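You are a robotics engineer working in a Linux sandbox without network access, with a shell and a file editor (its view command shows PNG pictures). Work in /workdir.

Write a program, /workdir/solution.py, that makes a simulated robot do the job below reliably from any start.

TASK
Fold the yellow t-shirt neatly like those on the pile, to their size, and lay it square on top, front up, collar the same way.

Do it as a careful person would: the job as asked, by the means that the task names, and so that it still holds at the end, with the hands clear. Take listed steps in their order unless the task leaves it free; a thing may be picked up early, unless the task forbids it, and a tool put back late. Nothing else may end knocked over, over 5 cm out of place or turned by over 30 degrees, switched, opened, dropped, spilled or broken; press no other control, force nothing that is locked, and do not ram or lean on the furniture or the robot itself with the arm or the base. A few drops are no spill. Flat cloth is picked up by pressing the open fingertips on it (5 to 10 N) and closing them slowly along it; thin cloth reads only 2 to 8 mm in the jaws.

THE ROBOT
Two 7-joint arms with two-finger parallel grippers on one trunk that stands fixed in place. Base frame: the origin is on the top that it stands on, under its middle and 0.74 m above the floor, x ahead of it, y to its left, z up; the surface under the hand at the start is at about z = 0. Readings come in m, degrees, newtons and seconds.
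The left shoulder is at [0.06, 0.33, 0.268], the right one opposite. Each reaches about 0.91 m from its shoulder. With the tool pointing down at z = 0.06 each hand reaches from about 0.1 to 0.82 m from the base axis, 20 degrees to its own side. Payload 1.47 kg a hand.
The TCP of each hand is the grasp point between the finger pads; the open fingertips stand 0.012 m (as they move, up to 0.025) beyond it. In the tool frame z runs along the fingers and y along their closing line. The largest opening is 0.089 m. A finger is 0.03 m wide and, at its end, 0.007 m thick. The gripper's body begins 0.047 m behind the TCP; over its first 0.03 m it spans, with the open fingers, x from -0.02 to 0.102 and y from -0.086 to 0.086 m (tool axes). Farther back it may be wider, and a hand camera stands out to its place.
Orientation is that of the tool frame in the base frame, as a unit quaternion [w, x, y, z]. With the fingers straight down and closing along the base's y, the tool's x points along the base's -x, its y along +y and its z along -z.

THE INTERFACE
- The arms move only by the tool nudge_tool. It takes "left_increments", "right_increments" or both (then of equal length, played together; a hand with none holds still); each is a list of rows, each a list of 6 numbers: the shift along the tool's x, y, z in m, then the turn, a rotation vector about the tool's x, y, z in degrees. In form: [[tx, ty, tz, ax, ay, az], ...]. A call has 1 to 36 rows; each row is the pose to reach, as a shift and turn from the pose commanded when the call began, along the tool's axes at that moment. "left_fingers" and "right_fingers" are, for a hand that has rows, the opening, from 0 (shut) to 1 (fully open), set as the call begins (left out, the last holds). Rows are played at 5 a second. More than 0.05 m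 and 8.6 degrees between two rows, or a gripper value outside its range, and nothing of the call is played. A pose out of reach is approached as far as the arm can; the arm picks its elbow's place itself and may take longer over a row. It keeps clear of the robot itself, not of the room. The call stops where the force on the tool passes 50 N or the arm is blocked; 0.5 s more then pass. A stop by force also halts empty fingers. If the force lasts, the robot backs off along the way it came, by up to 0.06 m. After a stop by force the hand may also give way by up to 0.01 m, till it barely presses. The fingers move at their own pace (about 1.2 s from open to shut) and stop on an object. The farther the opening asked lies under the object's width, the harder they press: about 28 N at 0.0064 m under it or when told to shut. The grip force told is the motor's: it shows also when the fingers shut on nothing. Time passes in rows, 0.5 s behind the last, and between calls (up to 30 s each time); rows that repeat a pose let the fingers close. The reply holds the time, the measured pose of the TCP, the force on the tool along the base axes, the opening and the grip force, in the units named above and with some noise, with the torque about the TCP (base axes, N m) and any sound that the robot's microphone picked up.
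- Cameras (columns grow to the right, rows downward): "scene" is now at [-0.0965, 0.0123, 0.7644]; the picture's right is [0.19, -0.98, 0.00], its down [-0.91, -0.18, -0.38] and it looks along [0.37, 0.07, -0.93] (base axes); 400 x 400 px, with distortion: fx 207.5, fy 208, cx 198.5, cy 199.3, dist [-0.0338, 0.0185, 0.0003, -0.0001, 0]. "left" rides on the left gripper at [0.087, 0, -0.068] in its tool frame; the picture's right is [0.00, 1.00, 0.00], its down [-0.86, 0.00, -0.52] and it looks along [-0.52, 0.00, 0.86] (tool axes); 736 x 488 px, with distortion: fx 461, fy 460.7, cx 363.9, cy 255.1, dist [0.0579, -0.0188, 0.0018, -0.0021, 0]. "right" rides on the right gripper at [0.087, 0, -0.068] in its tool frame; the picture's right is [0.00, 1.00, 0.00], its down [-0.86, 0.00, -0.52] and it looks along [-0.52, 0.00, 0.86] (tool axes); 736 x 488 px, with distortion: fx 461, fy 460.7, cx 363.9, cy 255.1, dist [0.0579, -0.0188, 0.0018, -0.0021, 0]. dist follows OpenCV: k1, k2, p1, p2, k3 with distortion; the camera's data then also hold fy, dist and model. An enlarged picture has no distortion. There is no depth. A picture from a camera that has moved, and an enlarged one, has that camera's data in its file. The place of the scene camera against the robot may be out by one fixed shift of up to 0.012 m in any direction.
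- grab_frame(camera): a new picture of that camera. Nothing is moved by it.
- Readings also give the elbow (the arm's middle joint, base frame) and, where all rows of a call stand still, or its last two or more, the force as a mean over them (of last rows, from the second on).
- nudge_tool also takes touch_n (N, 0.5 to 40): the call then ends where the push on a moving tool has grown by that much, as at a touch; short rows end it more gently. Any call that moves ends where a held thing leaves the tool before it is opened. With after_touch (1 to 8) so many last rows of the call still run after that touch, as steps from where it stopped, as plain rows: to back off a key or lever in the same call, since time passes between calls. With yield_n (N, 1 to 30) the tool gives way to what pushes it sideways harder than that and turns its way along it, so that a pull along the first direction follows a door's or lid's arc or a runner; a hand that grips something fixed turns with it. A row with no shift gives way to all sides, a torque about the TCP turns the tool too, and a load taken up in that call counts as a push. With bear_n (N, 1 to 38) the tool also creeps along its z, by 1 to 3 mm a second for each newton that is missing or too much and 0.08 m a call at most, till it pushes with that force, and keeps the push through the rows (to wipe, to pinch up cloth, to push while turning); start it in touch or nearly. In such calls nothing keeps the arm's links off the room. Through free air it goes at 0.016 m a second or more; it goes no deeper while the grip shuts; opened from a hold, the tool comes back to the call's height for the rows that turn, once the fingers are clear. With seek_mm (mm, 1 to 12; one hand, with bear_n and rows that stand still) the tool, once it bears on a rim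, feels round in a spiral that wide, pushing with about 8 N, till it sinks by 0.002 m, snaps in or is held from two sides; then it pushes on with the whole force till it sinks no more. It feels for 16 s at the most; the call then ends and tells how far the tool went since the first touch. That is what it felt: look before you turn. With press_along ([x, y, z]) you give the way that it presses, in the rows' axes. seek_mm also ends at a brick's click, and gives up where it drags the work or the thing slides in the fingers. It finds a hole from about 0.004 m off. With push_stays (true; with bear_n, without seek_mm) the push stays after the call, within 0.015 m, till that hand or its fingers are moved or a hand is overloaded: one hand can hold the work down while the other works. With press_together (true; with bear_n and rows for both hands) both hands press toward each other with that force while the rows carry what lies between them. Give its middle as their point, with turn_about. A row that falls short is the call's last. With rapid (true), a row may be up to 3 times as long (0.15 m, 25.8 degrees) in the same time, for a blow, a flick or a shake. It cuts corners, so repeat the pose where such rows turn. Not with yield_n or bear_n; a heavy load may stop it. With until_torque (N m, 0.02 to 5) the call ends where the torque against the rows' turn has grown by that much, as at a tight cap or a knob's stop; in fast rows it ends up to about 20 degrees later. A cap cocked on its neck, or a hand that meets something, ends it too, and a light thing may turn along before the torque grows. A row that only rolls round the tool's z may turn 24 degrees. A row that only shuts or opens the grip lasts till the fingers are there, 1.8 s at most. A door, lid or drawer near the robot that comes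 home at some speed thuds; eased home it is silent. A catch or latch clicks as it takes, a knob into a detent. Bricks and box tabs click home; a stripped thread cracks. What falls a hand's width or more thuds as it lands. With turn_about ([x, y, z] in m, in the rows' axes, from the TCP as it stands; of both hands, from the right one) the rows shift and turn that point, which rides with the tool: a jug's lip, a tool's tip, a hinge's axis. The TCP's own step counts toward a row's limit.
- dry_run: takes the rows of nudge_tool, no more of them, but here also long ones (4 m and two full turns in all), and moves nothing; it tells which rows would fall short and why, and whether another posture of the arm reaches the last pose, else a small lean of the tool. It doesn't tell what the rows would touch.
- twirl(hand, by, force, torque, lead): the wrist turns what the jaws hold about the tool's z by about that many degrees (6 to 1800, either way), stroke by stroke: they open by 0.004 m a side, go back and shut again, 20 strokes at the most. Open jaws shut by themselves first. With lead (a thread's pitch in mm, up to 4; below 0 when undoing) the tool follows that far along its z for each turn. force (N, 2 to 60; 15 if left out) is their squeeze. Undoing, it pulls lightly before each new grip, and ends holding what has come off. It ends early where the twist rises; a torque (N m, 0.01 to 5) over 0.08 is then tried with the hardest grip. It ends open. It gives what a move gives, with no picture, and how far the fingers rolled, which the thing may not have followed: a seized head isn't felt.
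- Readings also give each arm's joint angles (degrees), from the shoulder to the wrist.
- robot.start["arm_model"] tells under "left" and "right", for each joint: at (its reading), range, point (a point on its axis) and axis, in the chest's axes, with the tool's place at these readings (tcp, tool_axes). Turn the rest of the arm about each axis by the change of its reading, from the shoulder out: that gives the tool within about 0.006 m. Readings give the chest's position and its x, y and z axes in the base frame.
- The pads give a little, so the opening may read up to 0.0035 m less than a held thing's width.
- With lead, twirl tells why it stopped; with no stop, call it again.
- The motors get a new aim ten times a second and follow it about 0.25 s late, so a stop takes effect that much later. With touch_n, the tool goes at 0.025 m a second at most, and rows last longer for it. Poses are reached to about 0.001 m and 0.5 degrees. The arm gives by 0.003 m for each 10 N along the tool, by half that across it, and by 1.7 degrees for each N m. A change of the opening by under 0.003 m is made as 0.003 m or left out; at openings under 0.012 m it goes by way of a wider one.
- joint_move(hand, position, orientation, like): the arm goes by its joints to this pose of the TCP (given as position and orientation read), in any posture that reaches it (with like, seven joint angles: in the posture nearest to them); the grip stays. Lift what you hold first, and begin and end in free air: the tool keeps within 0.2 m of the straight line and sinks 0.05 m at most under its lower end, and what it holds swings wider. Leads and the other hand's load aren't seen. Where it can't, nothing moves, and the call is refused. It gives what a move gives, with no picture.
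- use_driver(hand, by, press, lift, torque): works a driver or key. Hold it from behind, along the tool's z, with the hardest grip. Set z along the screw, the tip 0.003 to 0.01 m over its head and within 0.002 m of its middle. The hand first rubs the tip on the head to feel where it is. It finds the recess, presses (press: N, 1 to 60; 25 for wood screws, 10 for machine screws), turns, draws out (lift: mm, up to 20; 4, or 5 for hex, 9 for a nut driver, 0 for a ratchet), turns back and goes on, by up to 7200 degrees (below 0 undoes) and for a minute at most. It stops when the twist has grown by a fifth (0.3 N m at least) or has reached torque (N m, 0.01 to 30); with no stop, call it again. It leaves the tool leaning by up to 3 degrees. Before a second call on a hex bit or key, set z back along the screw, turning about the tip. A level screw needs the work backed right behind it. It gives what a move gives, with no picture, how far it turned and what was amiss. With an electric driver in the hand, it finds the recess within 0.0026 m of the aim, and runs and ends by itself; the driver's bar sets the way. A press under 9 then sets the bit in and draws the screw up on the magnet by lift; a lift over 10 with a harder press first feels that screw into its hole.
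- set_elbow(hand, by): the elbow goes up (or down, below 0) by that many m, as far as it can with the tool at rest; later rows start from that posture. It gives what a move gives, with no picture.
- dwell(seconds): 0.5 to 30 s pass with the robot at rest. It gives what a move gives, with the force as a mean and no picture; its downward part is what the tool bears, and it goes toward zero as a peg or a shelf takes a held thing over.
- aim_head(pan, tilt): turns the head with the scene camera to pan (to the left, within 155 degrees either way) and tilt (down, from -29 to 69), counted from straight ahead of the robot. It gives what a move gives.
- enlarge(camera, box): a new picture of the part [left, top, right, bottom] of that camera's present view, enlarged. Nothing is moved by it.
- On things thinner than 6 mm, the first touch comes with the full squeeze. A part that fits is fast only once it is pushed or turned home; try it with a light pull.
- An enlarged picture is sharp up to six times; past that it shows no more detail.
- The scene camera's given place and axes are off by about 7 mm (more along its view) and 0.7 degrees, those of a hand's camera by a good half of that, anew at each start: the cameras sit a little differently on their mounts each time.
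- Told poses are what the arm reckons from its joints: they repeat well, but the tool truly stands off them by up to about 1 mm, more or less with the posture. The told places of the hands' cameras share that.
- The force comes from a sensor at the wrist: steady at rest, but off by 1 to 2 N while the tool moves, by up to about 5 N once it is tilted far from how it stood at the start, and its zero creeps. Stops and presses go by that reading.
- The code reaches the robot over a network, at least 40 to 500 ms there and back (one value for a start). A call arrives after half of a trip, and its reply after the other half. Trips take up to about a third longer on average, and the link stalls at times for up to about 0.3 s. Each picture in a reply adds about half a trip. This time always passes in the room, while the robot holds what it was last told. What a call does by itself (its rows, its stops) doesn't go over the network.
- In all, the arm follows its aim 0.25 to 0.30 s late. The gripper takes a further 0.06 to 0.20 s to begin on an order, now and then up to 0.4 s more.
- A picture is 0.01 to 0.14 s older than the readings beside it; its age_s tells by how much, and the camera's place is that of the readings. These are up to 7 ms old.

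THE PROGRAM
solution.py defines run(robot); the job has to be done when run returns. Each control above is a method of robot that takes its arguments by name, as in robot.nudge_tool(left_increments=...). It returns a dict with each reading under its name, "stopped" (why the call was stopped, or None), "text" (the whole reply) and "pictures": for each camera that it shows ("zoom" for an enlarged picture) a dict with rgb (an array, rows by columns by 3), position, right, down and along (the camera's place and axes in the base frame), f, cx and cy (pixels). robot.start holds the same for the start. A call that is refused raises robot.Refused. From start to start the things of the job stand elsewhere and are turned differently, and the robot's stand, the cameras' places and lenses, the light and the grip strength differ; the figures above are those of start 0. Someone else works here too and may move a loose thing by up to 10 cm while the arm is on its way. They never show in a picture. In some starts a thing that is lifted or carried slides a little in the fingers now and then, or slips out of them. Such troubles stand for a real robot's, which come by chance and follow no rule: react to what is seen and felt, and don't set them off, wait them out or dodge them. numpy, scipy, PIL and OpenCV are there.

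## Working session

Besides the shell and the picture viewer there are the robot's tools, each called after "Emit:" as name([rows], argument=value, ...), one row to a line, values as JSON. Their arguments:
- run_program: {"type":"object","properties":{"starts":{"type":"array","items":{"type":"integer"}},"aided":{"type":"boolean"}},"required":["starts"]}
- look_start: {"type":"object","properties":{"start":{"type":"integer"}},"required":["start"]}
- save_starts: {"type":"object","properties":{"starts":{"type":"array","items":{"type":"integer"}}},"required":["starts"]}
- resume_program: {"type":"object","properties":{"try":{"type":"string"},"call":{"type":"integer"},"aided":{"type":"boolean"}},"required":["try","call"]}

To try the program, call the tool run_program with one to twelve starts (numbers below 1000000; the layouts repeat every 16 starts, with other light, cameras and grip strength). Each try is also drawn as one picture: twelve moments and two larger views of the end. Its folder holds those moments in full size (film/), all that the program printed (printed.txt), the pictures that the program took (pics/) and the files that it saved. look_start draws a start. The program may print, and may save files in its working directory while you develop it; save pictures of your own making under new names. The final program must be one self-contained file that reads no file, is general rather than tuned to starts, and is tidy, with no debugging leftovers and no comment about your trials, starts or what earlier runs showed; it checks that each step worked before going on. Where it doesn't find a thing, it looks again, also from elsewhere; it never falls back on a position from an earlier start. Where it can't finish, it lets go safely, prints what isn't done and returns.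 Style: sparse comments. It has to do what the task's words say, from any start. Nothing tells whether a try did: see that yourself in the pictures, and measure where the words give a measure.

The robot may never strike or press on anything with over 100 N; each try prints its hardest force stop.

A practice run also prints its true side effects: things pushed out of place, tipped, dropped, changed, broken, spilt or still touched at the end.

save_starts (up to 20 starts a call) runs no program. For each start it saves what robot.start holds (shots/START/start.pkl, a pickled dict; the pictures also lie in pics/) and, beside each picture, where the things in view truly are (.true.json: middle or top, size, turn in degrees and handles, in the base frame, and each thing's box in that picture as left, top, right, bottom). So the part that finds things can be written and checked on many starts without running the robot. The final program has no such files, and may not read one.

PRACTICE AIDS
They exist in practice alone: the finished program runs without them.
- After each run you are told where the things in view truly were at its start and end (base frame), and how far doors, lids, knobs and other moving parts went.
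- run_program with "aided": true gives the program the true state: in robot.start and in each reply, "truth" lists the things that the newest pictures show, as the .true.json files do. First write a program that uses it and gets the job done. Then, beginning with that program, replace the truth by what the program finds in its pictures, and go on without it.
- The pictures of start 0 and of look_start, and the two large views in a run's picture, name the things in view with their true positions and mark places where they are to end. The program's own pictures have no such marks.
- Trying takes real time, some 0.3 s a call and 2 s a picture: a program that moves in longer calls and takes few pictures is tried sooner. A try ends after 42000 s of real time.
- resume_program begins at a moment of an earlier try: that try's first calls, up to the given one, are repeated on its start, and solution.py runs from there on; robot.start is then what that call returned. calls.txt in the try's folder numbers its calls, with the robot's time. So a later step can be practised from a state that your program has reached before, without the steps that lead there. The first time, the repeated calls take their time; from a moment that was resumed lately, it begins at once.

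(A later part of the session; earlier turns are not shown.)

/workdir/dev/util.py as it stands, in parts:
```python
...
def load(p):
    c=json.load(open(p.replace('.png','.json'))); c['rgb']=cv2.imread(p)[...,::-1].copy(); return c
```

```bash
cd /workdir/dev; cat p4.py dbg.py e6.py
```

```text
def choose_headings(table, keys, wishes, turns=None):
    """Headings for a pinch at the first key, near the wished ones or their opposites, that suit the later keys too."""
    hands = list(keys[0])
    bends = np.array([0, -20, 20, -45, 45, 90])
    picks = np.array(list(itertools.product(range(2 * len(bends)), repeat=len(hands)))).T
    cost, headings = 0, {}
    for hand, pick in zip(hands, picks):
        way = azimuth(hand, keys[0][hand])
        headings[hand] = way + wrap(wishes[hand] + np.hstack([bends, bends + 180])[pick] - way)
        cost = cost + 3e-4 * abs(bends[pick % len(bends)]) + 1e-5 * abs(headings[hand] - way)
    for k, key in enumerate(keys):
        poses = {}
        for hand in hands:
            wish = headings[hand] + (0 if turns is None else turns[k] - turns[0])
            poses[hand] = upright(hand, key[hand], within_twist(hand, key[hand], wish))
            cost = cost + 2e-4 * abs(poses[hand][:, 3] - wish)
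            if k == 0:
                cost = cost + 2e-3 * abs(dot(poses[hand][:, 4:], left_of(unit(wish))))
        cost = cost + faults(table, poses).sum(-1) * (2 if k == 0 else 0.5)
    best = np.argmin(cost)
    return {hand: headings[hand][best] for hand in hands}


class Worker:
    """The steps of the job."""

    def __init__(self, robot):
        table, wood = find_table(robot.start["pictures"]["scene"])
        self.arms = Arms(robot, table)
        self.eyes = Eyes(self.arms)
        self.eyes.wood = wood
        self.pile = None
        self.held = {}

    @property
    def table(self):
        return self.arms.table

    def go(self, goals, **options):
        stopped = self.arms.move(goals, **options)
        miss = max(norm(self.arms.pose(hand)[:3] - way[-1][:3]) for hand, way in goals.items())
        if miss > 0.02:
            raise Trouble(f"a hand fell short by {miss:.2f} m: {stopped}")

    def park(self, opening=None):
        """Takes the hands up and out of the camera's way."""
        goals = {}
        for hand in HANDS:
            ways = -SIDE[hand] * np.arange(0, 60, 5)
            spots = BASE[hand] + 0.34 * unit(ways)
            best = np.argmax(np.minimum(inside(self.table, spots), 0.15))
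            pose = self.arms.pose(hand)
            pose[2] = max(pose[2], min(pose[2] + 0.1, 0.2))
            heading = np.clip(pose[3], ways[best] - 90, ways[best] + 90)
            goals[hand] = [pose, joined(spots[best], 0.33, heading, 0, 0)]
        self.go(goals, opening=opening)

    def look(self):
        self.eyes.look()
        self.pile = self.eyes.pile()
        return self.eyes.cloth()

    def set_up(self):
        """Finds the table, and the scene camera's true place from where it sees the fingertips."""
        self.arms.call("aim_head", pan=0, tilt=60)
        self.park(opening=0)
        self.eyes.look()
        eye, middle, sightings = self.eyes.scene["position"][:2], self.table.mean(0), []
        for x, y in ((0.46, 0.28), (0.24, 0.13), (0.42, 0.12)):
            goals = {}
            for hand in HANDS:
                spots = np.linspace((x, SIDE[hand] * y), middle, 20)
                spot = spots[np.argmax(np.minimum(inside(self.table, spots), 0.16))]
                goals[hand] = [joined(spot, 0.14, angle(spot - eye), *(-25 * unit(angle(spot - eye))))]
            self.arms.move(goals)
            for hand in HANDS:
                pose = self.arms.pose(hand)
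                picture = self.eyes.zoom(pose[None, :3])
                *points, match = find_tips(picture, pose)
                if match > 0.85:
                    sightings.append((picture, *points))
            if len(sightings) >= 4:
                break
        self.eyes.fix = camera_fix(sightings)
        self.park(opening=OPEN)
        self.eyes.look()
        self.arms.table, self.eyes.wood = find_table(self.eyes.scene)

    def look_behind(self, cloth):
        """Looks back at the cloth from its far side with a hand's camera."""
        way = angle(cloth.centre - self.eyes.scene["position"][:2])
        views = [(hand, upright(hand, joined(cloth.centre + 0.12 * unit(way + turn), 0.27), way + turn), turn)
                 for hand in HANDS for turn in (0, -30, 30)]
        hand, pose, _ = min(views, key=lambda v: faults(self.table, {v[0]: v[1]}).sum() + 1e-4 * abs(v[2])
                            + 1e-3 * norm(v[1][4:]) + 0.01 * norm(v[1][:2] - BASE[v[0]]))
        self.go({hand: [pose]}, opening=OPEN)
        return self.eyes.carved(cloth, hand)

    def pinch(self, tips, headings, opening=0.03, hover=0.1, lean=None):
        """Presses the open fingertips on the cloth and shuts them. The tips' z is just above the cloth."""
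        arms = self.arms
        still = {hand: arms.pose(hand) for hand in HANDS if hand not in tips}
        low = {hand: joined(at, headings[hand], *(lean or {}).get(hand, (0, 0)))[None] for hand, at in tips.items()}
        low = {hand: path[0] for hand, path in eased(self.table, low, still, True).items()}
        above = {hand: pose + (0, 0, hover, 0, 0, 0) for hand, pose in low.items()}
        self.go({hand: [above[hand]] for hand in tips}, opening=opening)
        self.go({hand: [low[hand]] for hand in tips}, level=True, step=0.035)
        for _ in range(3):
            arms.stay(tips, 3, bear_n=6)
            if min(arms.force(hand)[2] for hand in tips) > 3.5:
                break
        arms.stay(tips, 1, 0, bear_n=6)
        turn = turn_of(tips) if len(tips) == 2 else 0
        self.held = {hand: arms.pose(hand)[3] - turn for hand in tips}
        self.check_hold()

    def check_hold(self):
        if any(self.arms.width(hand) < 0.001 for hand in self.held):
            raise Trouble("the cloth is not in the fingers")

    def carry(self, keys, lean=None, follow=True, **options):
        """Takes the held cloth through the fingertip places. The hands turn with the line between them."""
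        goals = {hand: [] for hand in self.held}
        for k, key in enumerate(keys):
            for hand, offset in self.held.items():
                heading = offset + turn_of(key) if follow else self.arms.pose(hand)[3]
                tilt = (0, 0) if lean is None else lean[k]
                goals[hand].append(joined(key[hand], within_twist(hand, key[hand], heading), *tilt))
        if "touch_n" in options:
            self.arms.move(goals, **options)
        else:
            self.go(goals, **options)
        self.check_hold()

    def let_go(self, back=(0, 0, 0), opening=0.05):
        hands, self.held = list(self.held), {}
        self.arms.stay(hands, 1, opening)
        if np.any(back):
            self.arms.move({hand: [self.arms.pose(hand) + (*back, 0, 0, 0)] for hand in hands}, step=0.02)
        self.park()

    def tips(self):
        return {hand: self.arms.pose(hand)[:3] for hand in self.held}

    def drape(self, corners, cloth, inset, frame, facing, span, drop):
        """Lifts the cloth by two corners, draws it taut and lays it so that the hands end at the frame's neck."""
        inward = [cloth.inward(corner) for corner in corners]
        spots = [joined(corner + inset * way, 0.012) for corner, way in zip(corners, inward)]
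        order = (0, 1) if abs(turn_of(dict(zip(HANDS, spots)))) < 90 else (1, 0)
        tips = {hand: spots[k] for hand, k in zip(HANDS, order)}
        width = norm(spots[0] - spots[1])

        def line(width, down, z):
            return both_hands(frame, facing, width / 2, down, z)

        keys = [tips, line(span, drop + DRAG, drop), line(span, 0, 0.01)]
        wishes = {hand: angle(inward[k]) for hand, k in zip(HANDS, order)}
        self.pinch(tips, choose_headings(self.table, keys, wishes, [turn_of(key) for key in keys]), hover=0.12)
        middle = (spots[0] + spots[1])[:2] / 2
        high = drop + 0.07
        self.carry([pair(middle, turn_of(tips), width - 0.01, 0.6 * drop), line(width - 0.01, drop / 2, high)])
        self.carry([line(span + 0.08, drop / 2, high)], touch_n=2.5)
        width = norm(np.subtract(*self.tips().values())) - 0.01
        self.hanging()
        self.carry([line(width, drop + DRAG, drop + 0.03), line(width, 0.05 + DRAG, 0.065), line(width, 0, 0.012)])
        self.let_go()
        return width

    def hanging(self):
        pass

    def flip(self, frame, side, half, spots, wishes, slack, tilt):
        """Turns the cloth at the spots over the fold line, half the folded width from the shirt's middle."""
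        phases = np.radians([0, 40, 75, 110, 145, 180])
        arcs = []
        for spot, give in zip(spots, slack):
            across, down = frame.local(spot)
            reach = side * across - half
            arcs.append(joined(frame.at(side * (half + give / 2 + (reach - give / 2) * np.cos(phases)), down),
                               0.012 + 0.005 * phases / np.pi + 0.65 * reach * np.sin(phases)))
        choices = [dict(zip(hands, range(len(spots)))) for hands in itertools.permutations(HANDS, len(spots))]
        roles = min(choices, key=lambda r: sum(awkward(self.table, {h: arcs[k][i] for h, k in r.items()}, i == 0) for i in (0, -1)))
        keys = [{hand: arcs[k][i] for hand, k in roles.items()} for i in range(len(phases))]
        self.pinch(keys[0], choose_headings(self.table, [keys[0], keys[-1]], {hand: wishes[k] for hand, k in roles.items()}), hover=0.06)
        out = side * frame.across
        self.carry(keys[1:], lean=[tilt * phase / np.pi * out for phase in phases[1:]], follow=False, step=0.03)
        self.let_go(back=(*(-0.02 * out), 0.01) if tilt else (0, 0, 0), opening=0.035)


import time, json, pickle, traceback
_LOG = open("log.txt", "w"); _T0 = time.time(); CALLS = []; DATA = {"looks": [], "calls": CALLS}
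np.set_printoptions(precision=3, suppress=True, linewidth=200)
def log(*a):
    print(*a, file=_LOG, flush=True)
def show(arms, tag):
    s = arms.state
    log("%s t=%.1f real=%.0f %s" % (tag, s["time_s"], time.time() - _T0, (s["stopped"] or "")[:130]))
    for h in HANDS:
        p = arms.pose(h)
        log("   %s %.3f %.3f %.3f h%.0f l(%.0f,%.0f) F%s w%.4f g%.0f q%s sw%.2f ex%.2f" % (h[0], *p, s[h + "_force"], s[h + "_width"], s[h + "_grip_force"], [int(q) for q in s[h + "_joint angles"]], arms.swivel(h), s[h + "_elbow"][0]))
def truth(state):
    return {t["name"].replace("folded ", "").split()[0]: t for t in state.get("truth", [])}
STARTS = {(257,192):0,(288,33):1,(373,3):2,(288,-124):3,(245,-19):4,(357,56):5,(294,-147):6,(196,-92):7,(304,-205):8,(211,-178):9,(281,13):10,(306,-14):11,(267,-53):12,(208,156):13,(288,-153):14,(291,259):15}
def which(state):
    c = truth(state)["yellow"]["centre"]
    return min(STARTS.items(), key=lambda kv: abs(kv[0][0] - c[0] * 1000) + abs(kv[0][1] - c[1] * 1000))[1]
_call, _play = Arms.call, Arms.play
def call(self, name, **args):
    reply = _call(self, name, **args)
    self.n = getattr(self, "n", 0) + 1
    if "truth" in reply and reply["truth"]: self.truth = truth(reply)
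    if "left_position" in reply: CALLS.append((name, args, {k: v for k, v in reply.items() if k not in ("pictures", "truth")}))
    if name in ("set_elbow", "joint_move"): show(self, "#%d %s %s" % (self.n, name, args["hand"]))
    if name == "nudge_tool":
        show(self, "#%d %s rows=%d" % (self.n, {k: round(v, 2) for k, v in args.items() if not k.endswith("increments")}, len(args.get("left_increments") or args.get("right_increments"))))
    return reply
def play(self, paths, opening=None, **options):
    count = len(next(iter(paths.values())))
    f = faults(self.table, {h: paths[h] if h in paths else np.tile(self.pose(h), (count, 1)) for h in HANDS}).max(0)
    if f.max() > 0.004: log("   FAULTS", f)
    out = _play(self, paths, opening, **options)
    for h, p in paths.items():
        e = self.pose(h) - p[-1]
        if "touch_n" not in options and (norm(e[:3]) > 0.005 or norm(e[3:]) > 3): log("   SHORT", h, e, " | ".join(x for x in self.state.get("text", "").split("\n") if not x.startswith(("left_", "right_", "time", "chest", "head", "truth")))[:400])
    return out
Arms.call, Arms.play = call, play
def keep(w, tag, picture=None, cloth=None, **more):
    Y = getattr(w.arms, "truth", {}).get("yellow")
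    log("==", tag, "call", w.arms.n, Y, more)
    DATA["looks"].append(dict(tag=tag, picture=picture, truth=getattr(w.arms, "truth", None), fix=w.eyes.fix, wood=w.eyes.wood, table=w.table, scene=w.eyes.scene, outline=None if cloth is None else cloth.outline, **more))
    pickle.dump(DATA, open("data.pkl", "wb"))
_zoom = Eyes.zoom
def zoom(self, points):
    self.last = _zoom(self, points)
    return self.last
Eyes.zoom = zoom
def snap(w, tag="hang"):
    P = np.array([w.arms.pose(h)[:3] for h in HANDS]); m = P.mean(0)
    pts = np.vstack([joined(m[:2] + 0.2 * SQUARE, 0), P + (0, 0, 0.03)])
    keep(w, tag, w.eyes.zoom(pts))
Worker.hanging = snap

#        hem pinch, tilt, hands, last stage, extra shoulder lay
VAR = {1: ("bis", 0, 2, "S1", 0), 2: ("edge", 30, 2, "S1", 0), 3: ("along", 30, 2, "P", 0), 4: ("along", 0, 2, "S2", 0),
       5: ("bis", 30, 2, "S1", 1), 6: ("bis", 30, 2, "P", 0), 7: ("along", 30, 2, "S2", 0), 0: ("edge", 0, 2, "S1", 0),
       8: ("along", 30, 2, "P", 0), 9: ("bis", 30, 2, "S2", 0), 10: ("along", 30, 2, "S2", 0), 11: ("edge", 30, 2, "P", 0),
       12: ("bis", 30, 2, "S1", 0), 13: ("bis", 30, 2, "S1", 0), 14: ("along", 30, 2, "S1", 0), 15: ("along", 30, 2, "P", 0)}
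HALF = 0.088
STRIP = np.array([(0.054, 0), (HALF, 0.028), (HALF, 0.42), (-HALF, 0.42), (-HALF, 0.028), (-0.054, 0)])

def see(w, tag, frame=None, shape=None):
    if GHOST and frame is not None:
        g = Grid(frame.at(0, 0.2), 0.4, 0.0015)
        return Cloth(g, g.draw(frame.at(*shape.T)), None)
    cloth = w.look()
    keep(w, tag, w.eyes.last, cloth, pile=(w.pile.neck, w.pile.heading, w.pile.width, w.pile.length), frame=None if frame is None else (frame.neck, frame.heading))
    return cloth

def job(w, n):
    hemv, tilt, _, last, extra = VAR[n]
    w.set_up()
    cloth = see(w, "start")
    facing = 1 if abs(w.pile.heading) > 90 else -1
    F, cost = plan_folding(w.table, w.pile, facing)
    G, f, cost2 = plan_drape(w.table, w.pile, cloth.centre, 0.42, 0.28)
    log("plans", F.neck, F.heading, cost, G.neck, G.heading, f, cost2)
    cloth = w.look_behind(cloth)
    keep(w, "carved", w.eyes.last, cloth, ends=cloth.ends())
    w.drape(cloth.ends(), cloth, 0.015, G, f, 0.42, 0.29)
    cloth = see(w, "cuffs laid", G, np.array([(.21, -.02), (.15, .28), (-.15, .28), (-.21, -.02)]))
    corners = [cloth.farthest(-G.up + s * 0.7 * G.across) for s in (1, -1)]
    F, cost = plan_folding(w.table, w.pile, facing)
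    log("corners", corners)
    if not GHOST:
        true = np.array(w.arms.truth["yellow"]["own_corners"][:2])[:, :2]
        true = true[np.argsort(-G.local(true)[0])]
        log("corner errors", norm(true - corners))
        corners = [c if norm(c - t) < 0.05 else t for c, t in zip(corners, true)]
    w.drape(corners, cloth, 0.022, Frame(F.at(0, 0.385), F.heading + 180), -facing, 0.26, 0.385)
    cloth = see(w, "hem laid", F, SHIRT)
    E = cloth.fit(F, SHIRT)
    if extra:
        corners = [cloth.outline[np.argmin(norm(cloth.outline - E.at(s * 0.115, 0.04)))] for s in (1, -1)]
        w.drape(corners, cloth, 0.018, Frame(F.at(0, 0.08), F.heading), facing, 0.2, 0.345)
        cloth = see(w, "shoulders laid", F, SHIRT)
        E = cloth.fit(F, SHIRT)
    log("fit", E.neck, E.heading)
    for side in (1, -1):
        u, v = E.local(cloth.outline)
        cuff = cloth.outline[np.argmax(side * u - 10 * over(abs(v - 0.15) - 0.1))]
        hem = cloth.farthest(side * E.across - E.up)
        out = side * E.across
        spot, wish, give = {"bis": (hem + 0.022 * cloth.inward(hem), angle(cloth.inward(hem)), 0.015), "edge": (hem - 0.01 * out + 0.02 * E.up, E.heading, 0.018),
                            "along": (hem - 0.012 * out + 0.025 * E.up, E.heading + 90, 0.012)}[hemv]
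        w.flip(E, side, HALF, [cuff + 0.022 * cloth.inward(cuff), spot], [angle(cloth.inward(cuff)), wish], [0.015, give], tilt)
        cloth = see(w, "side %d" % side, E, SHIRT if side == 1 else STRIP)
    E = cloth.fit(E, STRIP)
    u, v = E.local(cloth.points)
    lo, hi = np.percentile(u[abs(v - 0.07) < 0.02], [1, 99])
    E = Frame(E.at((lo + hi) / 2, v[abs(u) < 0.07].min()), E.heading)
    log("strip", E.neck, E.heading, hi - lo)
    P, top = w.pile, PILE_TOP
    across = np.clip((hi - lo) / 2 - 0.017, 0.068, 0.085)
    if last == "P":
        tips = both_hands(E, facing, 0.068, 0.028, 0.012)
        phases = np.radians([30, 60, 90, 120, 150, 180])
        keys = [both_hands(E, facing, 0.068, 0.215 - 0.182 * np.cos(a), 0.012 + 0.012 * a / np.pi + 0.12 * np.sin(a)) for a in phases]
        w.pinch(tips, choose_headings(w.table, [tips, keys[-1]], {h: E.heading + 90 for h in HANDS}), hover=0.06)
        w.carry(keys, lean=[30 * a / np.pi * E.up for a in phases], step=0.04)
        w.let_go(back=(*(-0.025 * E.up), 0.008), opening=0.035)
        K = Frame(E.at(0, 0.44), E.heading + 180)
        shape = STRIP * (1, 1); shape[2:4, 1] = 0.225
        cloth = see(w, "half", K, shape)
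        K = cloth.fit(K, shape)
        tips = both_hands(K, -facing, 0.068, 0.055, 0.03)
        line = lambda s, z: both_hands(P, -facing, 0.068, s, top + z)
        keys = [tips, line(0.245, 0.16), line(0.07, 0.02)]
        w.pinch(tips, choose_headings(w.table, keys, {h: K.heading + 90 for h in HANDS}, [turn_of(k) for k in keys]), opening=0.045, hover=0.06)
        w.carry([both_hands(K, -facing, 0.068, 0.1, 0.2), line(0.17, 0.22)])
        snap(w, "packet hangs")
        P = w.pile
        w.carry([line(0.235, 0.17), line(0.11, 0.05), line(0.075, 0.022)], step=0.03)
        w.let_go(opening=0.06)
    else:
        hang = 0.365 if last == "S1" else 0.37
        tips = both_hands(E, facing, across, 0.04, 0.016)
        line = lambda s, z: both_hands(P, -facing, across - (0 if last == "S1" else 0.012), s, top + z)
        keys = [tips, line(0.04, hang), line(0.245, 0.16), line(0.055, 0.02)]
        if last == "S2":
            tips = keys[0] = both_hands(E, facing, 0.072, 0.038, 0.016)
            line = lambda s, z: both_hands(P, -facing, 0.066, s, top + z)
        heads = choose_headings(w.table, keys, {h: E.heading + (90 if last == "S1" else 0) for h in HANDS}, [turn_of(k) for k in keys])
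        log("heads", heads, E.heading)
        w.pinch(tips, heads, hover=0.06)
        mid = E.at(0, 0.12)
        sep = norm(np.subtract(*line(0, 0).values()))
        w.carry([pair(mid, turn_of(tips), sep, 0.33), pair((mid + P.at(0, 0.06)) / 2, (turn_of(tips) + turn_of(keys[1])) / 2, sep, top + hang + 0.04), line(0.03, hang + 0.035)], step=0.04)
        w.arms.stay(HANDS, 3)
        snap(w, "strip hangs")
        w.carry([line(0.04, hang), line(0.245, 0.165)], step=0.035)
        snap(w, "hem down")
        w.carry([line(0.17, 0.135), line(0.1, 0.075), line(0.055, 0.022)], lean=[-a * P.up for a in (12, 25, 35)], step=0.03)
        w.let_go(back=(*(0.04 * P.up), 0.004), opening=0.04)
    if not GHOST:
        w.eyes.look()
        keep(w, "end", w.eyes.zoom(joined(P.at(0, 0.11) + 0.17 * SQUARE, 0.05)), pile=(P.neck, P.heading, P.width, P.length))

def run(robot):
    n = which(robot.start)
    w = Worker(robot)
    log("layout", n, VAR[n])
    try:
        job(w, n)
        print("done")
    except Exception as e:
        log(traceback.format_exc()); print("failed", e)
        if not GHOST:
            w.held = dict.fromkeys(HANDS); w.let_go(); see(w, "failed")
    finally:
        pickle.dump(DATA, open("data.pkl", "wb"))
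```

```bash
cd /workdir/dev; cat mock.py ghost.py rect.py looks.py pinches.py; nproc; free -g
```

```text
import sys,pickle,os
os.chdir('/workdir/dev'); FLOOR=0.0
src=''.join(open(f).read() for f in ('p1.py','p2.py','p3.py','p4.py','dbg.py',sys.argv[1],'ghost.py'))
L=pickle.load(open('layouts.pkl','rb')); os.chdir('/tmp'); exec(compile(src,'sol','exec'))
class Robot:
    class Refused(Exception): pass
    def __init__(s,n):
        s.start=pickle.load(open(f'/workdir/shots/{n}/start.pkl','rb')); s.start.setdefault('stopped',None); s.s=dict(s.start)
        s.start['truth']=[L[n]['Y']]; s.tw={h:SIDE[h]*s.s[h+'_joint angles'][6] for h in HANDS}
    def aim_head(s,**k): return s.s
    def nudge_tool(s,**k):
        s.s=dict(s.s); a=Arms(s,None); a.state=s.s
        for h in HANDS:
            rows=k.get(h+'_increments')
            if not rows: continue
            assert len(rows)<=36
            p,R=a.frame(h); lp,lR=p,R; head=a.pose(h)[3]
            for r in rows:
                q,Q=p+R.apply(r[:3]),R*Rotation.from_rotvec(r[3:],degrees=True)
                assert norm(q-lp)<=0.05 and np.degrees((lR.inv()*Q).magnitude())<=8.6,(norm(q-lp),np.degrees((lR.inv()*Q).magnitude()))
                lp,lR=q,Q; head+=wrap(angle(Q.apply([1,0,0]))-head)
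            x,y,z,w=Q.as_quat(); s.s[h+'_position']=q; s.s[h+'_orientation']=[w,x,y,z]; s.s[h+'_joint angles']=[0]*6+[SIDE[h]*(head-azimuth(h,q))]; n=len(rows)
        s.s['time_s']+=0.2*n+0.7
        return s.s
Arms.swivel=lambda s,h:0.0
for n in map(int,sys.argv[2:]):
    l=L[n]; _LOG=open(f'/tmp/mock{n}.txt','w'); t0=time.time()
    def set_up(w):
        w.arms.table=l['table']; w.park(); w.eyes.scene={'position':np.array([-.083,0,.77])}; w.eyes.last=None
    def look(w):
        w.pile=Pile(l['pile']+0.111*unit(l['p']),l['p'],0.18,0.222); c=np.array(l['Y']['centre'][:2]); a,b=(np.array(p[:2]) for p in l['Y']['own_corners'][2:])
        e=unit(angle(b-a)+10); g=Grid(c,0.2,0.0015); return Cloth(g,g.draw(np.array([c+.12*e,c+.09*left_of(e),c-.125*e,c-.09*left_of(e)])),None)
    Worker.set_up=set_up; Worker.look=look; Eyes.carved=lambda s,c,h:c
    r=Robot(n); run(r); _LOG.close(); txt=open(f'/tmp/mock{n}.txt').read()
    print(n,'sim %.0f cpu %.0f'%(r.s['time_s'],time.time()-t0)); lines=txt.splitlines()
    for i,x in enumerate(lines):
        if 'FAULTS' in x: print('  ',x,lines[i+1][:50])
    if 'Traceback' in txt: print(txt[txt.index('Traceback'):])
GHOST = True
_move, _stay = Arms.move, Arms.stay
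def gmove(self, goals, opening=None, step=0.045, level=False, **options):
    if options.pop("touch_n", None):
        a, b = goals["left"][0], goals["right"][0]; d = (a - b)[:2] / norm((a - b)[:2]) * 0.04
        a[:2] -= d; b[:2] += d
    for way in goals.values():
        for p in way: p[2] = max(p[2], FLOOR)
    return _move(self, goals, opening, 0.045, level, **options)
Arms.move = gmove
Arms.stay = lambda self, hands, rows, opening=None, **o: None
Arms.force = lambda self, hand: np.array([0, 0, 6])
Worker.check_hold = lambda self: None
Worker.hanging = lambda self: None
def go(self, goals, **options): self.arms.move(goals, **options)
Worker.go = go
snap = lambda *a: None
"""rect.py run 'start:tag' ... : top views in the shirt's frame, 5 cm ticks"""
import sys,pickle,cv2,numpy as np
exec(''.join(open('/workdir/dev/'+f).read() for f in ('p1.py','p2.py','p3.py')))
a=sys.argv[1:]; cols=4; S=480; out='/tmp/m.png'
if '-c' in a: i=a.index('-c'); cols=int(a[i+1]); del a[i:i+2]
if '-w' in a: i=a.index('-w'); S=int(a[i+1]); del a[i:i+2]
if '-o' in a: i=a.index('-o'); out=a[i+1]; del a[i:i+2]
ims=[]
for item in a[1:]:
  ns,tags=item.split(':')
  for n in ns.split(','):
    D=pickle.load(open(f'/workdir/runs/{a[0]}_start{n}/data.pkl','rb'))
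    for L in D['looks']:
        if not any(L['tag'].startswith(t) for t in tags.split(',')) or L['picture'] is None: continue
        if L['tag'].startswith('end') or L['tag'].startswith('on pile'):
            F=Frame(*L['pile'][:2]); half=0.17; c=0.11; z=0.06
        elif L.get('frame') is None: continue
        else: F=Frame(*L['frame']); half=0.27; c=0.21; z=0.005
        t=np.linspace(-half,half,S); U,V=np.meshgrid(-t,t+c)
        im=sample(L['picture'],joined(F.at(U,V),z)).copy()
        px=lambda u,v:(int((half-u)/2/half*S),int((v-c+half)/2/half*S))
        for u in np.arange(-0.25,0.26,0.05):
            for v in np.arange(-0.05,0.5,0.05): cv2.circle(im,px(u,v),1,(0,0,255),-1)
        cv2.drawMarker(im,px(0,0),(255,0,0),0,12)
        if z>0.01: cv2.rectangle(im,px(0.0945,-0.005),px(-0.0945,0.224),(255,0,0),1)
        Y=(L['truth'] or {}).get('yellow')
        if Y:
            for p in Y['own_corners']: cv2.circle(im,px(*F.local(np.array(p[:2]))),3,(0,150,0),-1)
        cv2.putText(im,f"{n} {L['tag']}",(3,14),0,0.5,(255,0,0),1); ims.append(im)
ims+=[0*ims[0]]*(-len(ims)%cols)
cv2.imwrite(out,np.vstack([np.hstack(ims[i:i+cols]) for i in range(0,len(ims),cols)])[...,::-1])
"""looks.py run starts... [-t tags] : montage of the kept pictures, one row a start"""
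import sys,pickle,cv2,numpy as np
exec(''.join(open('/workdir/dev/'+f).read() for f in ('p1.py','p2.py')))
a=sys.argv[1:]; tags=None; W=250; out='/tmp/m.png'; cols=None
if '-w' in a: i=a.index('-w'); W=int(a[i+1]); del a[i:i+2]
if '-o' in a: i=a.index('-o'); out=a[i+1]; del a[i:i+2]
if '-c' in a: i=a.index('-c'); cols=int(a[i+1]); del a[i:i+2]
if '-t' in a: i=a.index('-t'); tags=a[i+1].split(','); del a[i:i+2]
rows=[]
for n in a[1:]:
    D=pickle.load(open(f'/workdir/runs/{a[0]}_start{n}/data.pkl','rb')); r=[]
    for L in D['looks']:
        if L['picture'] is None or (tags and not any(L['tag'].startswith(t) for t in tags)) or (not tags and L['tag'] in('start','carved')): continue
        im=cv2.resize(L['picture']['rgb'],(W,W),interpolation=cv2.INTER_AREA if W<400 else cv2.INTER_CUBIC)
        cv2.putText(im,f"{n} {L['tag']}",(3,14),0,0.5,(255,0,0),1); r.append(im)
    rows.append(r)
if cols:
    f=sum(rows,[]); rows=[f[i:i+cols] for i in range(0,len(f),cols)]
m=max(map(len,rows))
cv2.imwrite(out,np.vstack([np.hstack(r+[np.zeros((W,W,3),np.uint8)]*(m-len(r))) for r in rows])[...,::-1])
import sys,pickle,numpy as np
exec(open('/workdir/dev/p1.py').read())
class R: start=None
for n in sys.argv[2:]:
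    D=pickle.load(open(f'/workdir/runs/{sys.argv[1]}_start{n}/data.pkl','rb')); C=D['calls']; a=Arms(R,None); print('start',n)
    for i,(name,args,rep) in enumerate(C):
        if name=='nudge_tool' and 'bear_n' in args and 0 in (args.get('left_fingers'),args.get('right_fingers')):
            s='  t%.0f dt%.1f'%(rep['time_s'],rep['time_s']-C[i-1][2]['time_s'])
            for h in HANDS:
                if h+'_increments' not in args: continue
                a.state=C[i-1][2]; p0=a.pose(h); a.state=rep; p=a.pose(h)
                ws=[]
                for c in C[i:]:
                    if c[1].get(h+'_fingers',0)>0: break
                    ws.append(c[2][h+'_width']*1000)
                s+=' | %s z%.1f>%.1f F%.1f>%.1f lean%.0f w %.1f %.1f %.1f'%(h[0],p0[2]*1000,p[2]*1000,C[i-1][2][h+'_force'][2],rep[h+'_force'][2],norm(p[4:]),ws[0],ws[min(1,len(ws)-1)],ws[-1])
            print(s)
2
               total        used        free      shared  buff/cache   available
Mem:               3           0           3           0           0           3
Swap:              0           0           0
```

```bash
cd /workdir; python3 dev/rect.py 011 "0,13,5:cuffs laid,hem laid,shoulders laid" -w 420 -c 4 -o /tmp/m.png; ls runs/011_start0 runs/011_start0/film
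```

```text
runs/011_start0:
calls.txt
data.pkl
film
film.png
log.txt
pics
printed.txt
solution.py

runs/011_start0/film:
00_0s.png
01_14s.png
02_33s.png
03_53s.png
04_71s.png
05_85s.png
06_108s.png
07_122s.png
08_139s.png
09_166s.png
10_201s.png
11_214s.png
```

View /tmp/m.png

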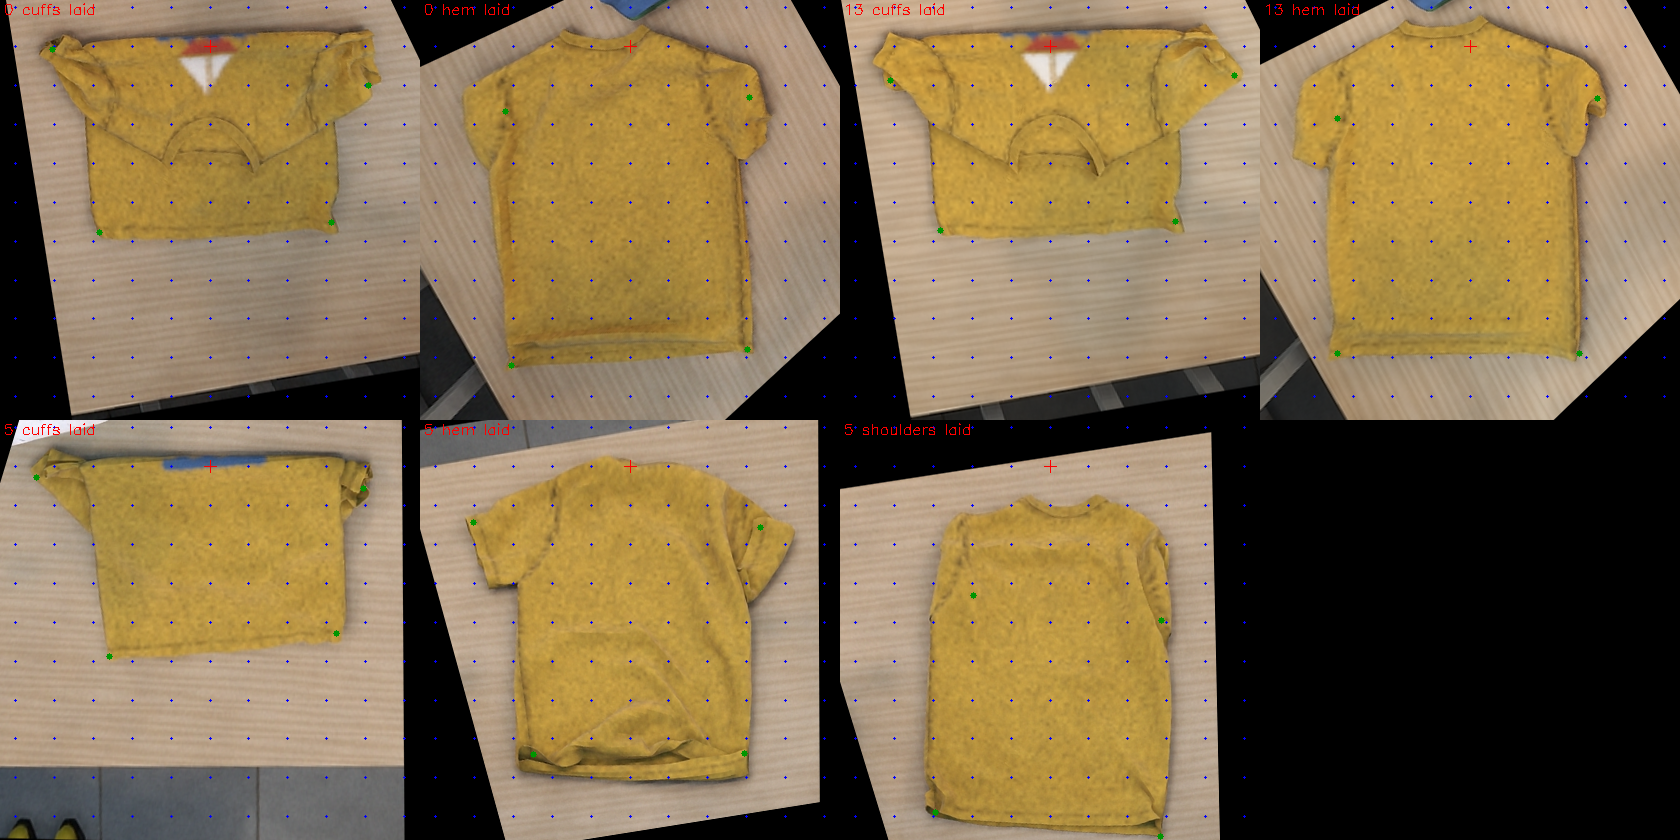

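View /workdir/runs/011_start0/film.png

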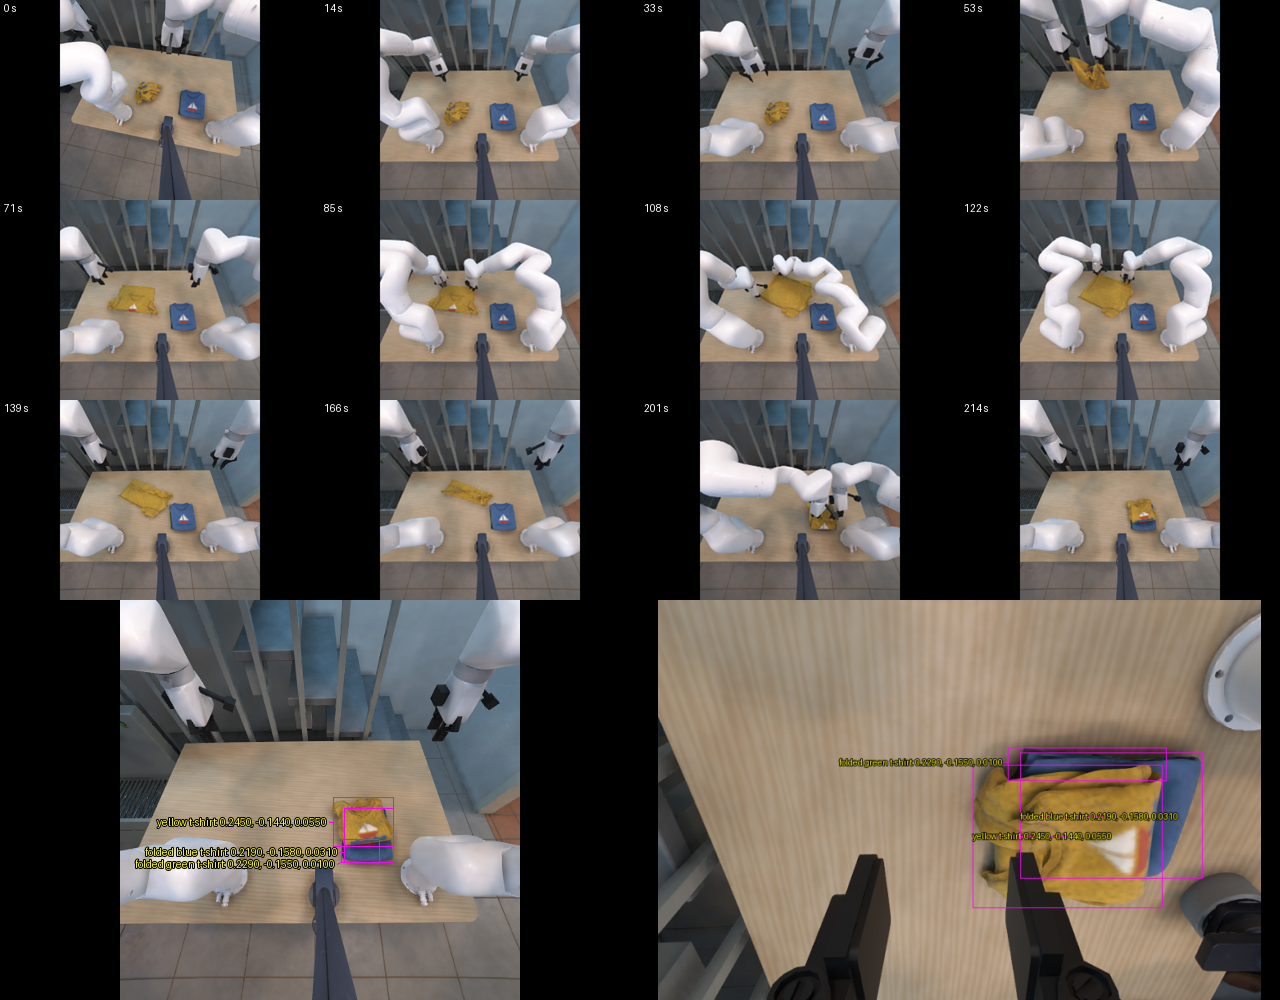

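```bash
cd /workdir; python3 dev/pinches.py 011 0 1 2 3 4 5 7 11 13 15 | cut -c1-150; python3 - <<'E'
import pickle,numpy as np
np.set_printoptions(precision=2,suppress=True,linewidth=200)
L=pickle.load(open('dev/layouts.pkl','rb'))
for n in range(16):
    l=L[n]; print(n,l['table'].ravel(),l['pile'],round(l['p']),np.array(l['Y']['centre'][:2]))
E
```

```text
start 0
  t46 dt2.3 | l z5.8>5.6 F5.9>5.7 lean15 w 4.0 3.7 3.7 | r z5.5>5.4 F5.5>6.0 lean1 w 4.3 4.0 4.0
  t90 dt5.7 | l z2.5>2.5 F5.7>5.9 lean0 w 3.7 3.7 3.7 | r z3.3>3.2 F4.9>6.1 lean0 w 2.8 1.9 1.9
  t130 dt5.7 | l z3.6>3.7 F7.1>6.4 lean9 w 2.8 2.5 2.5 | r z5.5>5.0 F5.1>5.9 lean0 w 4.3 4.3 4.3
  t157 dt5.8 | l z2.5>2.6 F6.1>6.2 lean1 w 4.7 4.7 4.7 | r z4.8>4.8 F5.7>6.0 lean0 w 4.0 4.0 4.0
  t184 dt5.7 | l z5.0>4.0 F5.3>7.1 lean3 w 3.7 2.8 2.8 | r z3.9>4.1 F5.3>4.9 lean2 w 2.8 2.5 2.5
start 1
  t38 dt2.4 | l z6.7>6.3 F5.6>5.6 lean0 w 4.1 3.6 3.6 | r z3.1>3.0 F5.5>7.6 lean0 w 4.4 4.1 4.1
  t79 dt1.4 | l z3.3>3.2 F5.9>5.2 lean0 w 2.0 2.0 2.0 | r z2.8>2.8 F6.6>5.1 lean0 w 3.2 3.2 3.2
  t114 dt5.6 | l z4.8>4.8 F4.3>5.5 lean0 w 4.1 3.6 3.6 | r z3.6>3.8 F5.9>5.8 lean0 w 4.1 4.1 4.1
  t137 dt1.5 | l z5.6>5.3 F5.2>5.3 lean0 w 3.2 3.2 3.2 | r z4.5>4.6 F5.6>5.5 lean0 w 3.2 2.7 2.7
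  t163 dt5.6 | l z4.2>3.6 F5.8>5.8 lean0 w 4.4 4.1 4.1 | r z4.0>3.9 F5.4>5.1 lean0 w 3.6 2.7 2.7
start 2
  t38 dt2.4 | l z5.3>5.1 F5.2>5.2 lean0 w 4.5 4.5 4.5 | r z3.0>3.1 F4.5>5.3 lean0 w 3.9 3.9 3.9
  t83 dt5.6 | l z2.5>2.4 F7.0>5.4 lean1 w 2.5 2.5 2.5 | r z2.9>2.8 F6.8>6.5 lean0 w 3.9 3.6 3.9
  t121 dt5.6 | l z2.6>2.7 F7.9>9.7 lean0 w 2.8 2.8 2.8 | r z3.0>3.0 F4.8>5.9 lean0 w 3.9 3.9 3.9
  t152 dt2.0 | l z6.0>6.4 F5.8>5.5 lean8 w 4.8 4.8 4.5 | r z3.4>3.5 F7.0>5.3 lean4 w 2.5 2.5 2.5
  t187 dt5.6 | l z4.7>5.7 F6.1>5.8 lean1 w 5.3 4.5 4.5 | r z6.0>6.1 F5.9>6.1 lean0 w 3.6 3.1 3.1
start 3
  t45 dt5.7 | l z6.7>6.5 F5.7>5.8 lean0 w 4.9 4.3 4.3 | r z3.0>3.1 F7.4>5.0 lean0 w 4.1 4.1 3.5
  t86 dt1.7 | l z3.0>3.1 F5.9>7.3 lean1 w 1.9 1.9 1.9 | r z3.1>3.0 F7.6>5.8 lean0 w 3.2 3.2 3.2
  t127 dt5.7 | l z3.5>4.0 F8.1>5.0 lean0 w 3.5 3.5 3.5 | r z3.3>3.3 F4.5>5.9 lean1 w 4.1 4.1 4.1
  t161 dt5.8 | l z5.2>5.0 F4.6>5.4 lean3 w 3.5 3.5 3.5 | r z5.6>5.5 F6.3>6.1 lean0 w 2.4 2.4 1.9
  t192 dt1.7 | l z4.1>3.7 F4.9>7.1 lean1 w 0.0 0.0 0.0 | r z2.9>2.7 F6.6>5.7 lean0 w 1.9 1.9 1.9
start 4
  t49 dt2.9 | l z6.0>5.8 F5.5>6.1 lean1 w 4.0 4.0 3.6 | r z2.8>2.8 F7.2>6.7 lean0 w 4.0 4.0 4.0
  t101 dt5.9 | l z2.6>2.6 F6.9>5.9 lean1 w 2.3 2.3 2.3 | r z2.7>2.6 F6.0>7.4 lean0 w 4.0 3.6 4.0
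  t149 dt5.9 | l z3.5>3.7 F7.3>6.1 lean1 w 4.0 4.0 4.0 | r z2.8>2.6 F6.4>6.8 lean1 w 4.4 4.4 4.4
  t182 dt5.8 | l z4.3>4.3 F6.0>6.1 lean0 w 2.9 2.0 2.0 | r z4.0>4.2 F7.4>5.9 lean0 w 3.6 3.6 3.6
  t208 dt2.2 | l z3.7>3.1 F5.5>5.3 lean0 w 0.0 0.0 0.0 | r z4.4>2.5 F4.1>6.3 lean0 w 0.8 0.8 0.8
start 5
  t41 dt2.2 | l z7.3>6.7 F5.4>5.4 lean0 w 4.6 4.6 4.6 | r z2.9>3.1 F5.1>5.2 lean0 w 4.6 4.6 4.6
  t87 dt5.6 | l z3.1>3.4 F6.2>5.8 lean1 w 1.9 1.9 1.9 | r z2.3>2.7 F7.2>7.3 lean0 w 3.4 3.4 3.4
  t122 dt5.7 | l z3.1>3.1 F5.1>5.1 lean0 w 4.6 4.2 4.2 | r z2.6>2.7 F7.1>5.9 lean0 w 4.6 4.2 4.2
  t157 dt5.7 | l z3.2>3.0 F9.0>5.6 lean0 w 2.3 2.3 2.3 | r z5.2>5.6 F5.1>5.0 lean0 w 4.6 4.2 4.2
start 7
  t45 dt2.6 | l z3.0>2.8 F5.1>6.4 lean1 w 4.0 4.0 4.0 | r z5.3>5.2 F5.1>5.8 lean0 w 4.0 4.0 4.0
  t85 dt5.8 | l z3.1>2.9 F5.5>6.1 lean1 w 4.4 4.0 4.0 | r z3.0>2.9 F7.0>5.6 lean1 w 2.4 2.0 2.0
  t116 dt1.6 | l z4.0>4.4 F5.3>5.3 lean0 w 4.4 4.4 4.4 | r z4.8>4.8 F4.4>6.0 lean0 w 3.2 2.8 2.8
  t145 dt5.8 | l z4.3>4.3 F5.2>5.3 lean0 w 4.0 4.0 4.0 | r z1.2>1.2 F6.5>6.8 lean4 w 4.0 4.0 4.0
  t170 dt2.6 | l z2.6>2.6 F6.1>5.3 lean0 w 4.0 3.6 3.6 | r z3.4>3.5 F5.8>6.0 lean1 w 2.4 2.4 2.4
start 11
  t43 dt5.7 | l z6.5>6.2 F5.3>6.3 lean1 w 4.8 4.8 4.3 | r z2.9>2.9 F6.5>6.6 lean0 w 4.0 4.0 4.0
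  t92 dt5.8 | l z3.0>2.8 F6.0>7.0 lean1 w 3.2 1.9 1.9 | r z2.7>2.8 F7.7>7.8 lean1 w 3.6 3.6 3.6
  t136 dt5.7 | l z4.3>4.4 F5.8>6.5 lean0 w 4.3 4.0 4.0 | r z5.4>5.5 F5.4>5.5 lean12 w 4.3 4.3 4.3
  t161 dt2.3 | l z4.5>4.5 F4.8>5.2 lean0 w 5.6 5.3 5.3 | r z5.6>6.0 F4.5>5.5 lean0 w 4.3 4.0 4.0
  t189 dt5.7 | l z4.1>4.1 F4.5>5.8 lean1 w 3.2 3.2 3.2 | r z3.8>3.5 F5.7>4.7 lean2 w 3.2 2.9 2.9
  t218 dt2.3 | l z11.2>12.2 F1.8>6.1 lean4 w 7.6 6.7 6.0 | r z12.0>11.2 F2.2>5.7 lean6 w 8.4 7.6 7.2
start 13
  t61 dt5.9 | l z12.8>5.4 F-0.3>5.6 lean10 w 3.1 3.1 2.8 | r z5.4>5.1 F2.4>5.8 lean1 w 4.7 4.3 4.3
  t112 dt5.9 | l z2.8>2.9 F6.2>5.0 lean0 w 4.0 4.0 4.0 | r z3.2>3.2 F6.2>7.0 lean0 w 1.9 1.9 1.9
  t159 dt6.0 | l z3.7>3.6 F4.7>6.4 lean4 w 2.8 2.8 2.8 | r z4.0>4.0 F4.5>5.6 lean0 w 4.0 4.0 4.0
  t196 dt6.0 | l z3.5>3.4 F5.9>6.0 lean0 w 3.7 3.7 3.7 | r z5.2>5.3 F5.1>5.9 lean0 w 4.3 4.3 4.3
  t231 dt1.8 | l z5.1>5.2 F6.4>5.3 lean3 w 2.5 2.5 2.5 | r z2.6>2.4 F5.7>5.6 lean2 w 2.8 2.5 2.5
start 15
  t52 dt5.8 | l z4.3>4.3 F7.6>5.8 lean6 w 4.5 3.9 3.6 | r z6.2>6.3 F5.3>5.8 lean0 w 3.9 3.9 3.9
  t97 dt5.9 | l z2.9>2.9 F9.8>6.9 lean0 w 3.9 3.6 3.6 | r z2.9>3.1 F7.2>6.9 lean0 w 2.7 2.4 2.4
  t137 dt5.9 | l z4.1>3.6 F4.8>5.5 lean0 w 4.5 4.5 4.5 | r z4.1>4.4 F6.2>5.9 lean1 w 3.9 3.9 3.9
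  t164 dt2.4 | l z3.8>4.2 F6.0>6.5 lean1 w 3.9 3.9 3.9 | r z5.5>5.4 F5.0>5.6 lean4 w 3.3 3.3 3.3
  t199 dt5.9 | l z4.6>4.4 F5.5>6.4 lean1 w 3.6 3.6 3.3 | r z7.0>6.8 F4.2>5.7 lean0 w 5.1 5.1 4.5
  t236 dt5.9 | l z15.6>10.8 F0.6>6.0 lean0 w 3.3 2.7 2.7 | r z26.7>26.3 F0.1>0.4 lean59 w 4.8 4.8 4.5
0 [-0.1   0.68 -0.08 -0.53  0.71 -0.52  0.7   0.69] [ 0.22 -0.16] 0 [0.26 0.19]
1 [-0.16  0.66 -0.15 -0.56  0.65 -0.56  0.65  0.66] [0.29 0.28] 166 [0.29 0.03]
2 [-0.16  0.66 -0.16 -0.54  0.63 -0.54  0.63  0.66] [0.3  0.29] 164 [0.37 0.  ]
3 [-0.16 -0.63  0.62 -0.64  0.63  0.55 -0.15  0.55] [0.34 0.23] -157 [ 0.29 -0.12]
4 [ 0.63  0.67  0.63 -0.55 -0.18 -0.55 -0.18  0.67] [0.31 0.31] -177 [ 0.24 -0.02]
5 [ 0.64  0.67  0.66 -0.56 -0.16 -0.57 -0.17  0.66] [0.33 0.36] -151 [0.36 0.06]
6 [-0.4   0.02  0.45 -0.82  1.   -0.26  0.15  0.58] [ 0.41 -0.39] 31 [ 0.29 -0.15]
7 [-0.47  0.09  0.38 -0.75  0.93 -0.2   0.08  0.65] [ 0.38 -0.33] 63 [ 0.2  -0.09]
8 [-0.15 -0.78  0.66 -0.78  0.66  0.45 -0.15  0.45] [0.34 0.12] 148 [ 0.3 -0.2]
9 [-0.2  -0.71  0.6  -0.71  0.6   0.51 -0.2   0.51] [0.23 0.13] 168 [ 0.21 -0.18]
10 [-0.23  0.61  0.59  0.61  0.59 -0.62 -0.23 -0.62] [0.29 0.27] -161 [0.28 0.01]
11 [-0.22  0.61  0.59  0.61  0.59 -0.62 -0.22 -0.62] [0.3  0.33] -178 [ 0.31 -0.01]
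12 [-0.27  0.57 -0.27 -0.64  0.52 -0.64  0.52  0.57] [0.28 0.28] -178 [ 0.27 -0.05]
13 [-0.07 -0.48  0.72 -0.48  0.72  0.71 -0.07  0.71] [ 0.26 -0.16] 0 [0.21 0.16]
14 [-0.15  0.48 -0.15 -0.72  0.64 -0.72  0.64  0.48] [0.27 0.08] -157 [ 0.29 -0.15]
15 [-0.06 -0.38  0.73 -0.38  0.73  0.82 -0.06  0.82] [ 0.26 -0.05] 16 [0.29 0.26]
```

```bash
cd /workdir; grep -h -A2 joint_move runs/0{08,09,10}*/log.txt | cut -c1-170 | head -40; grep -h -B1 -A3 "joint_move" runs/006_start1/calls.txt | cut -c1-250 | head; cat runs/011_start0/printed.txt | tail -20
```

```text
1 5.0 s joint_move
2 9.8 s joint_move
3 12.8 s nudge_tool
4 14.2 s nudge_tool
5 16.8 s nudge_tool
done
```

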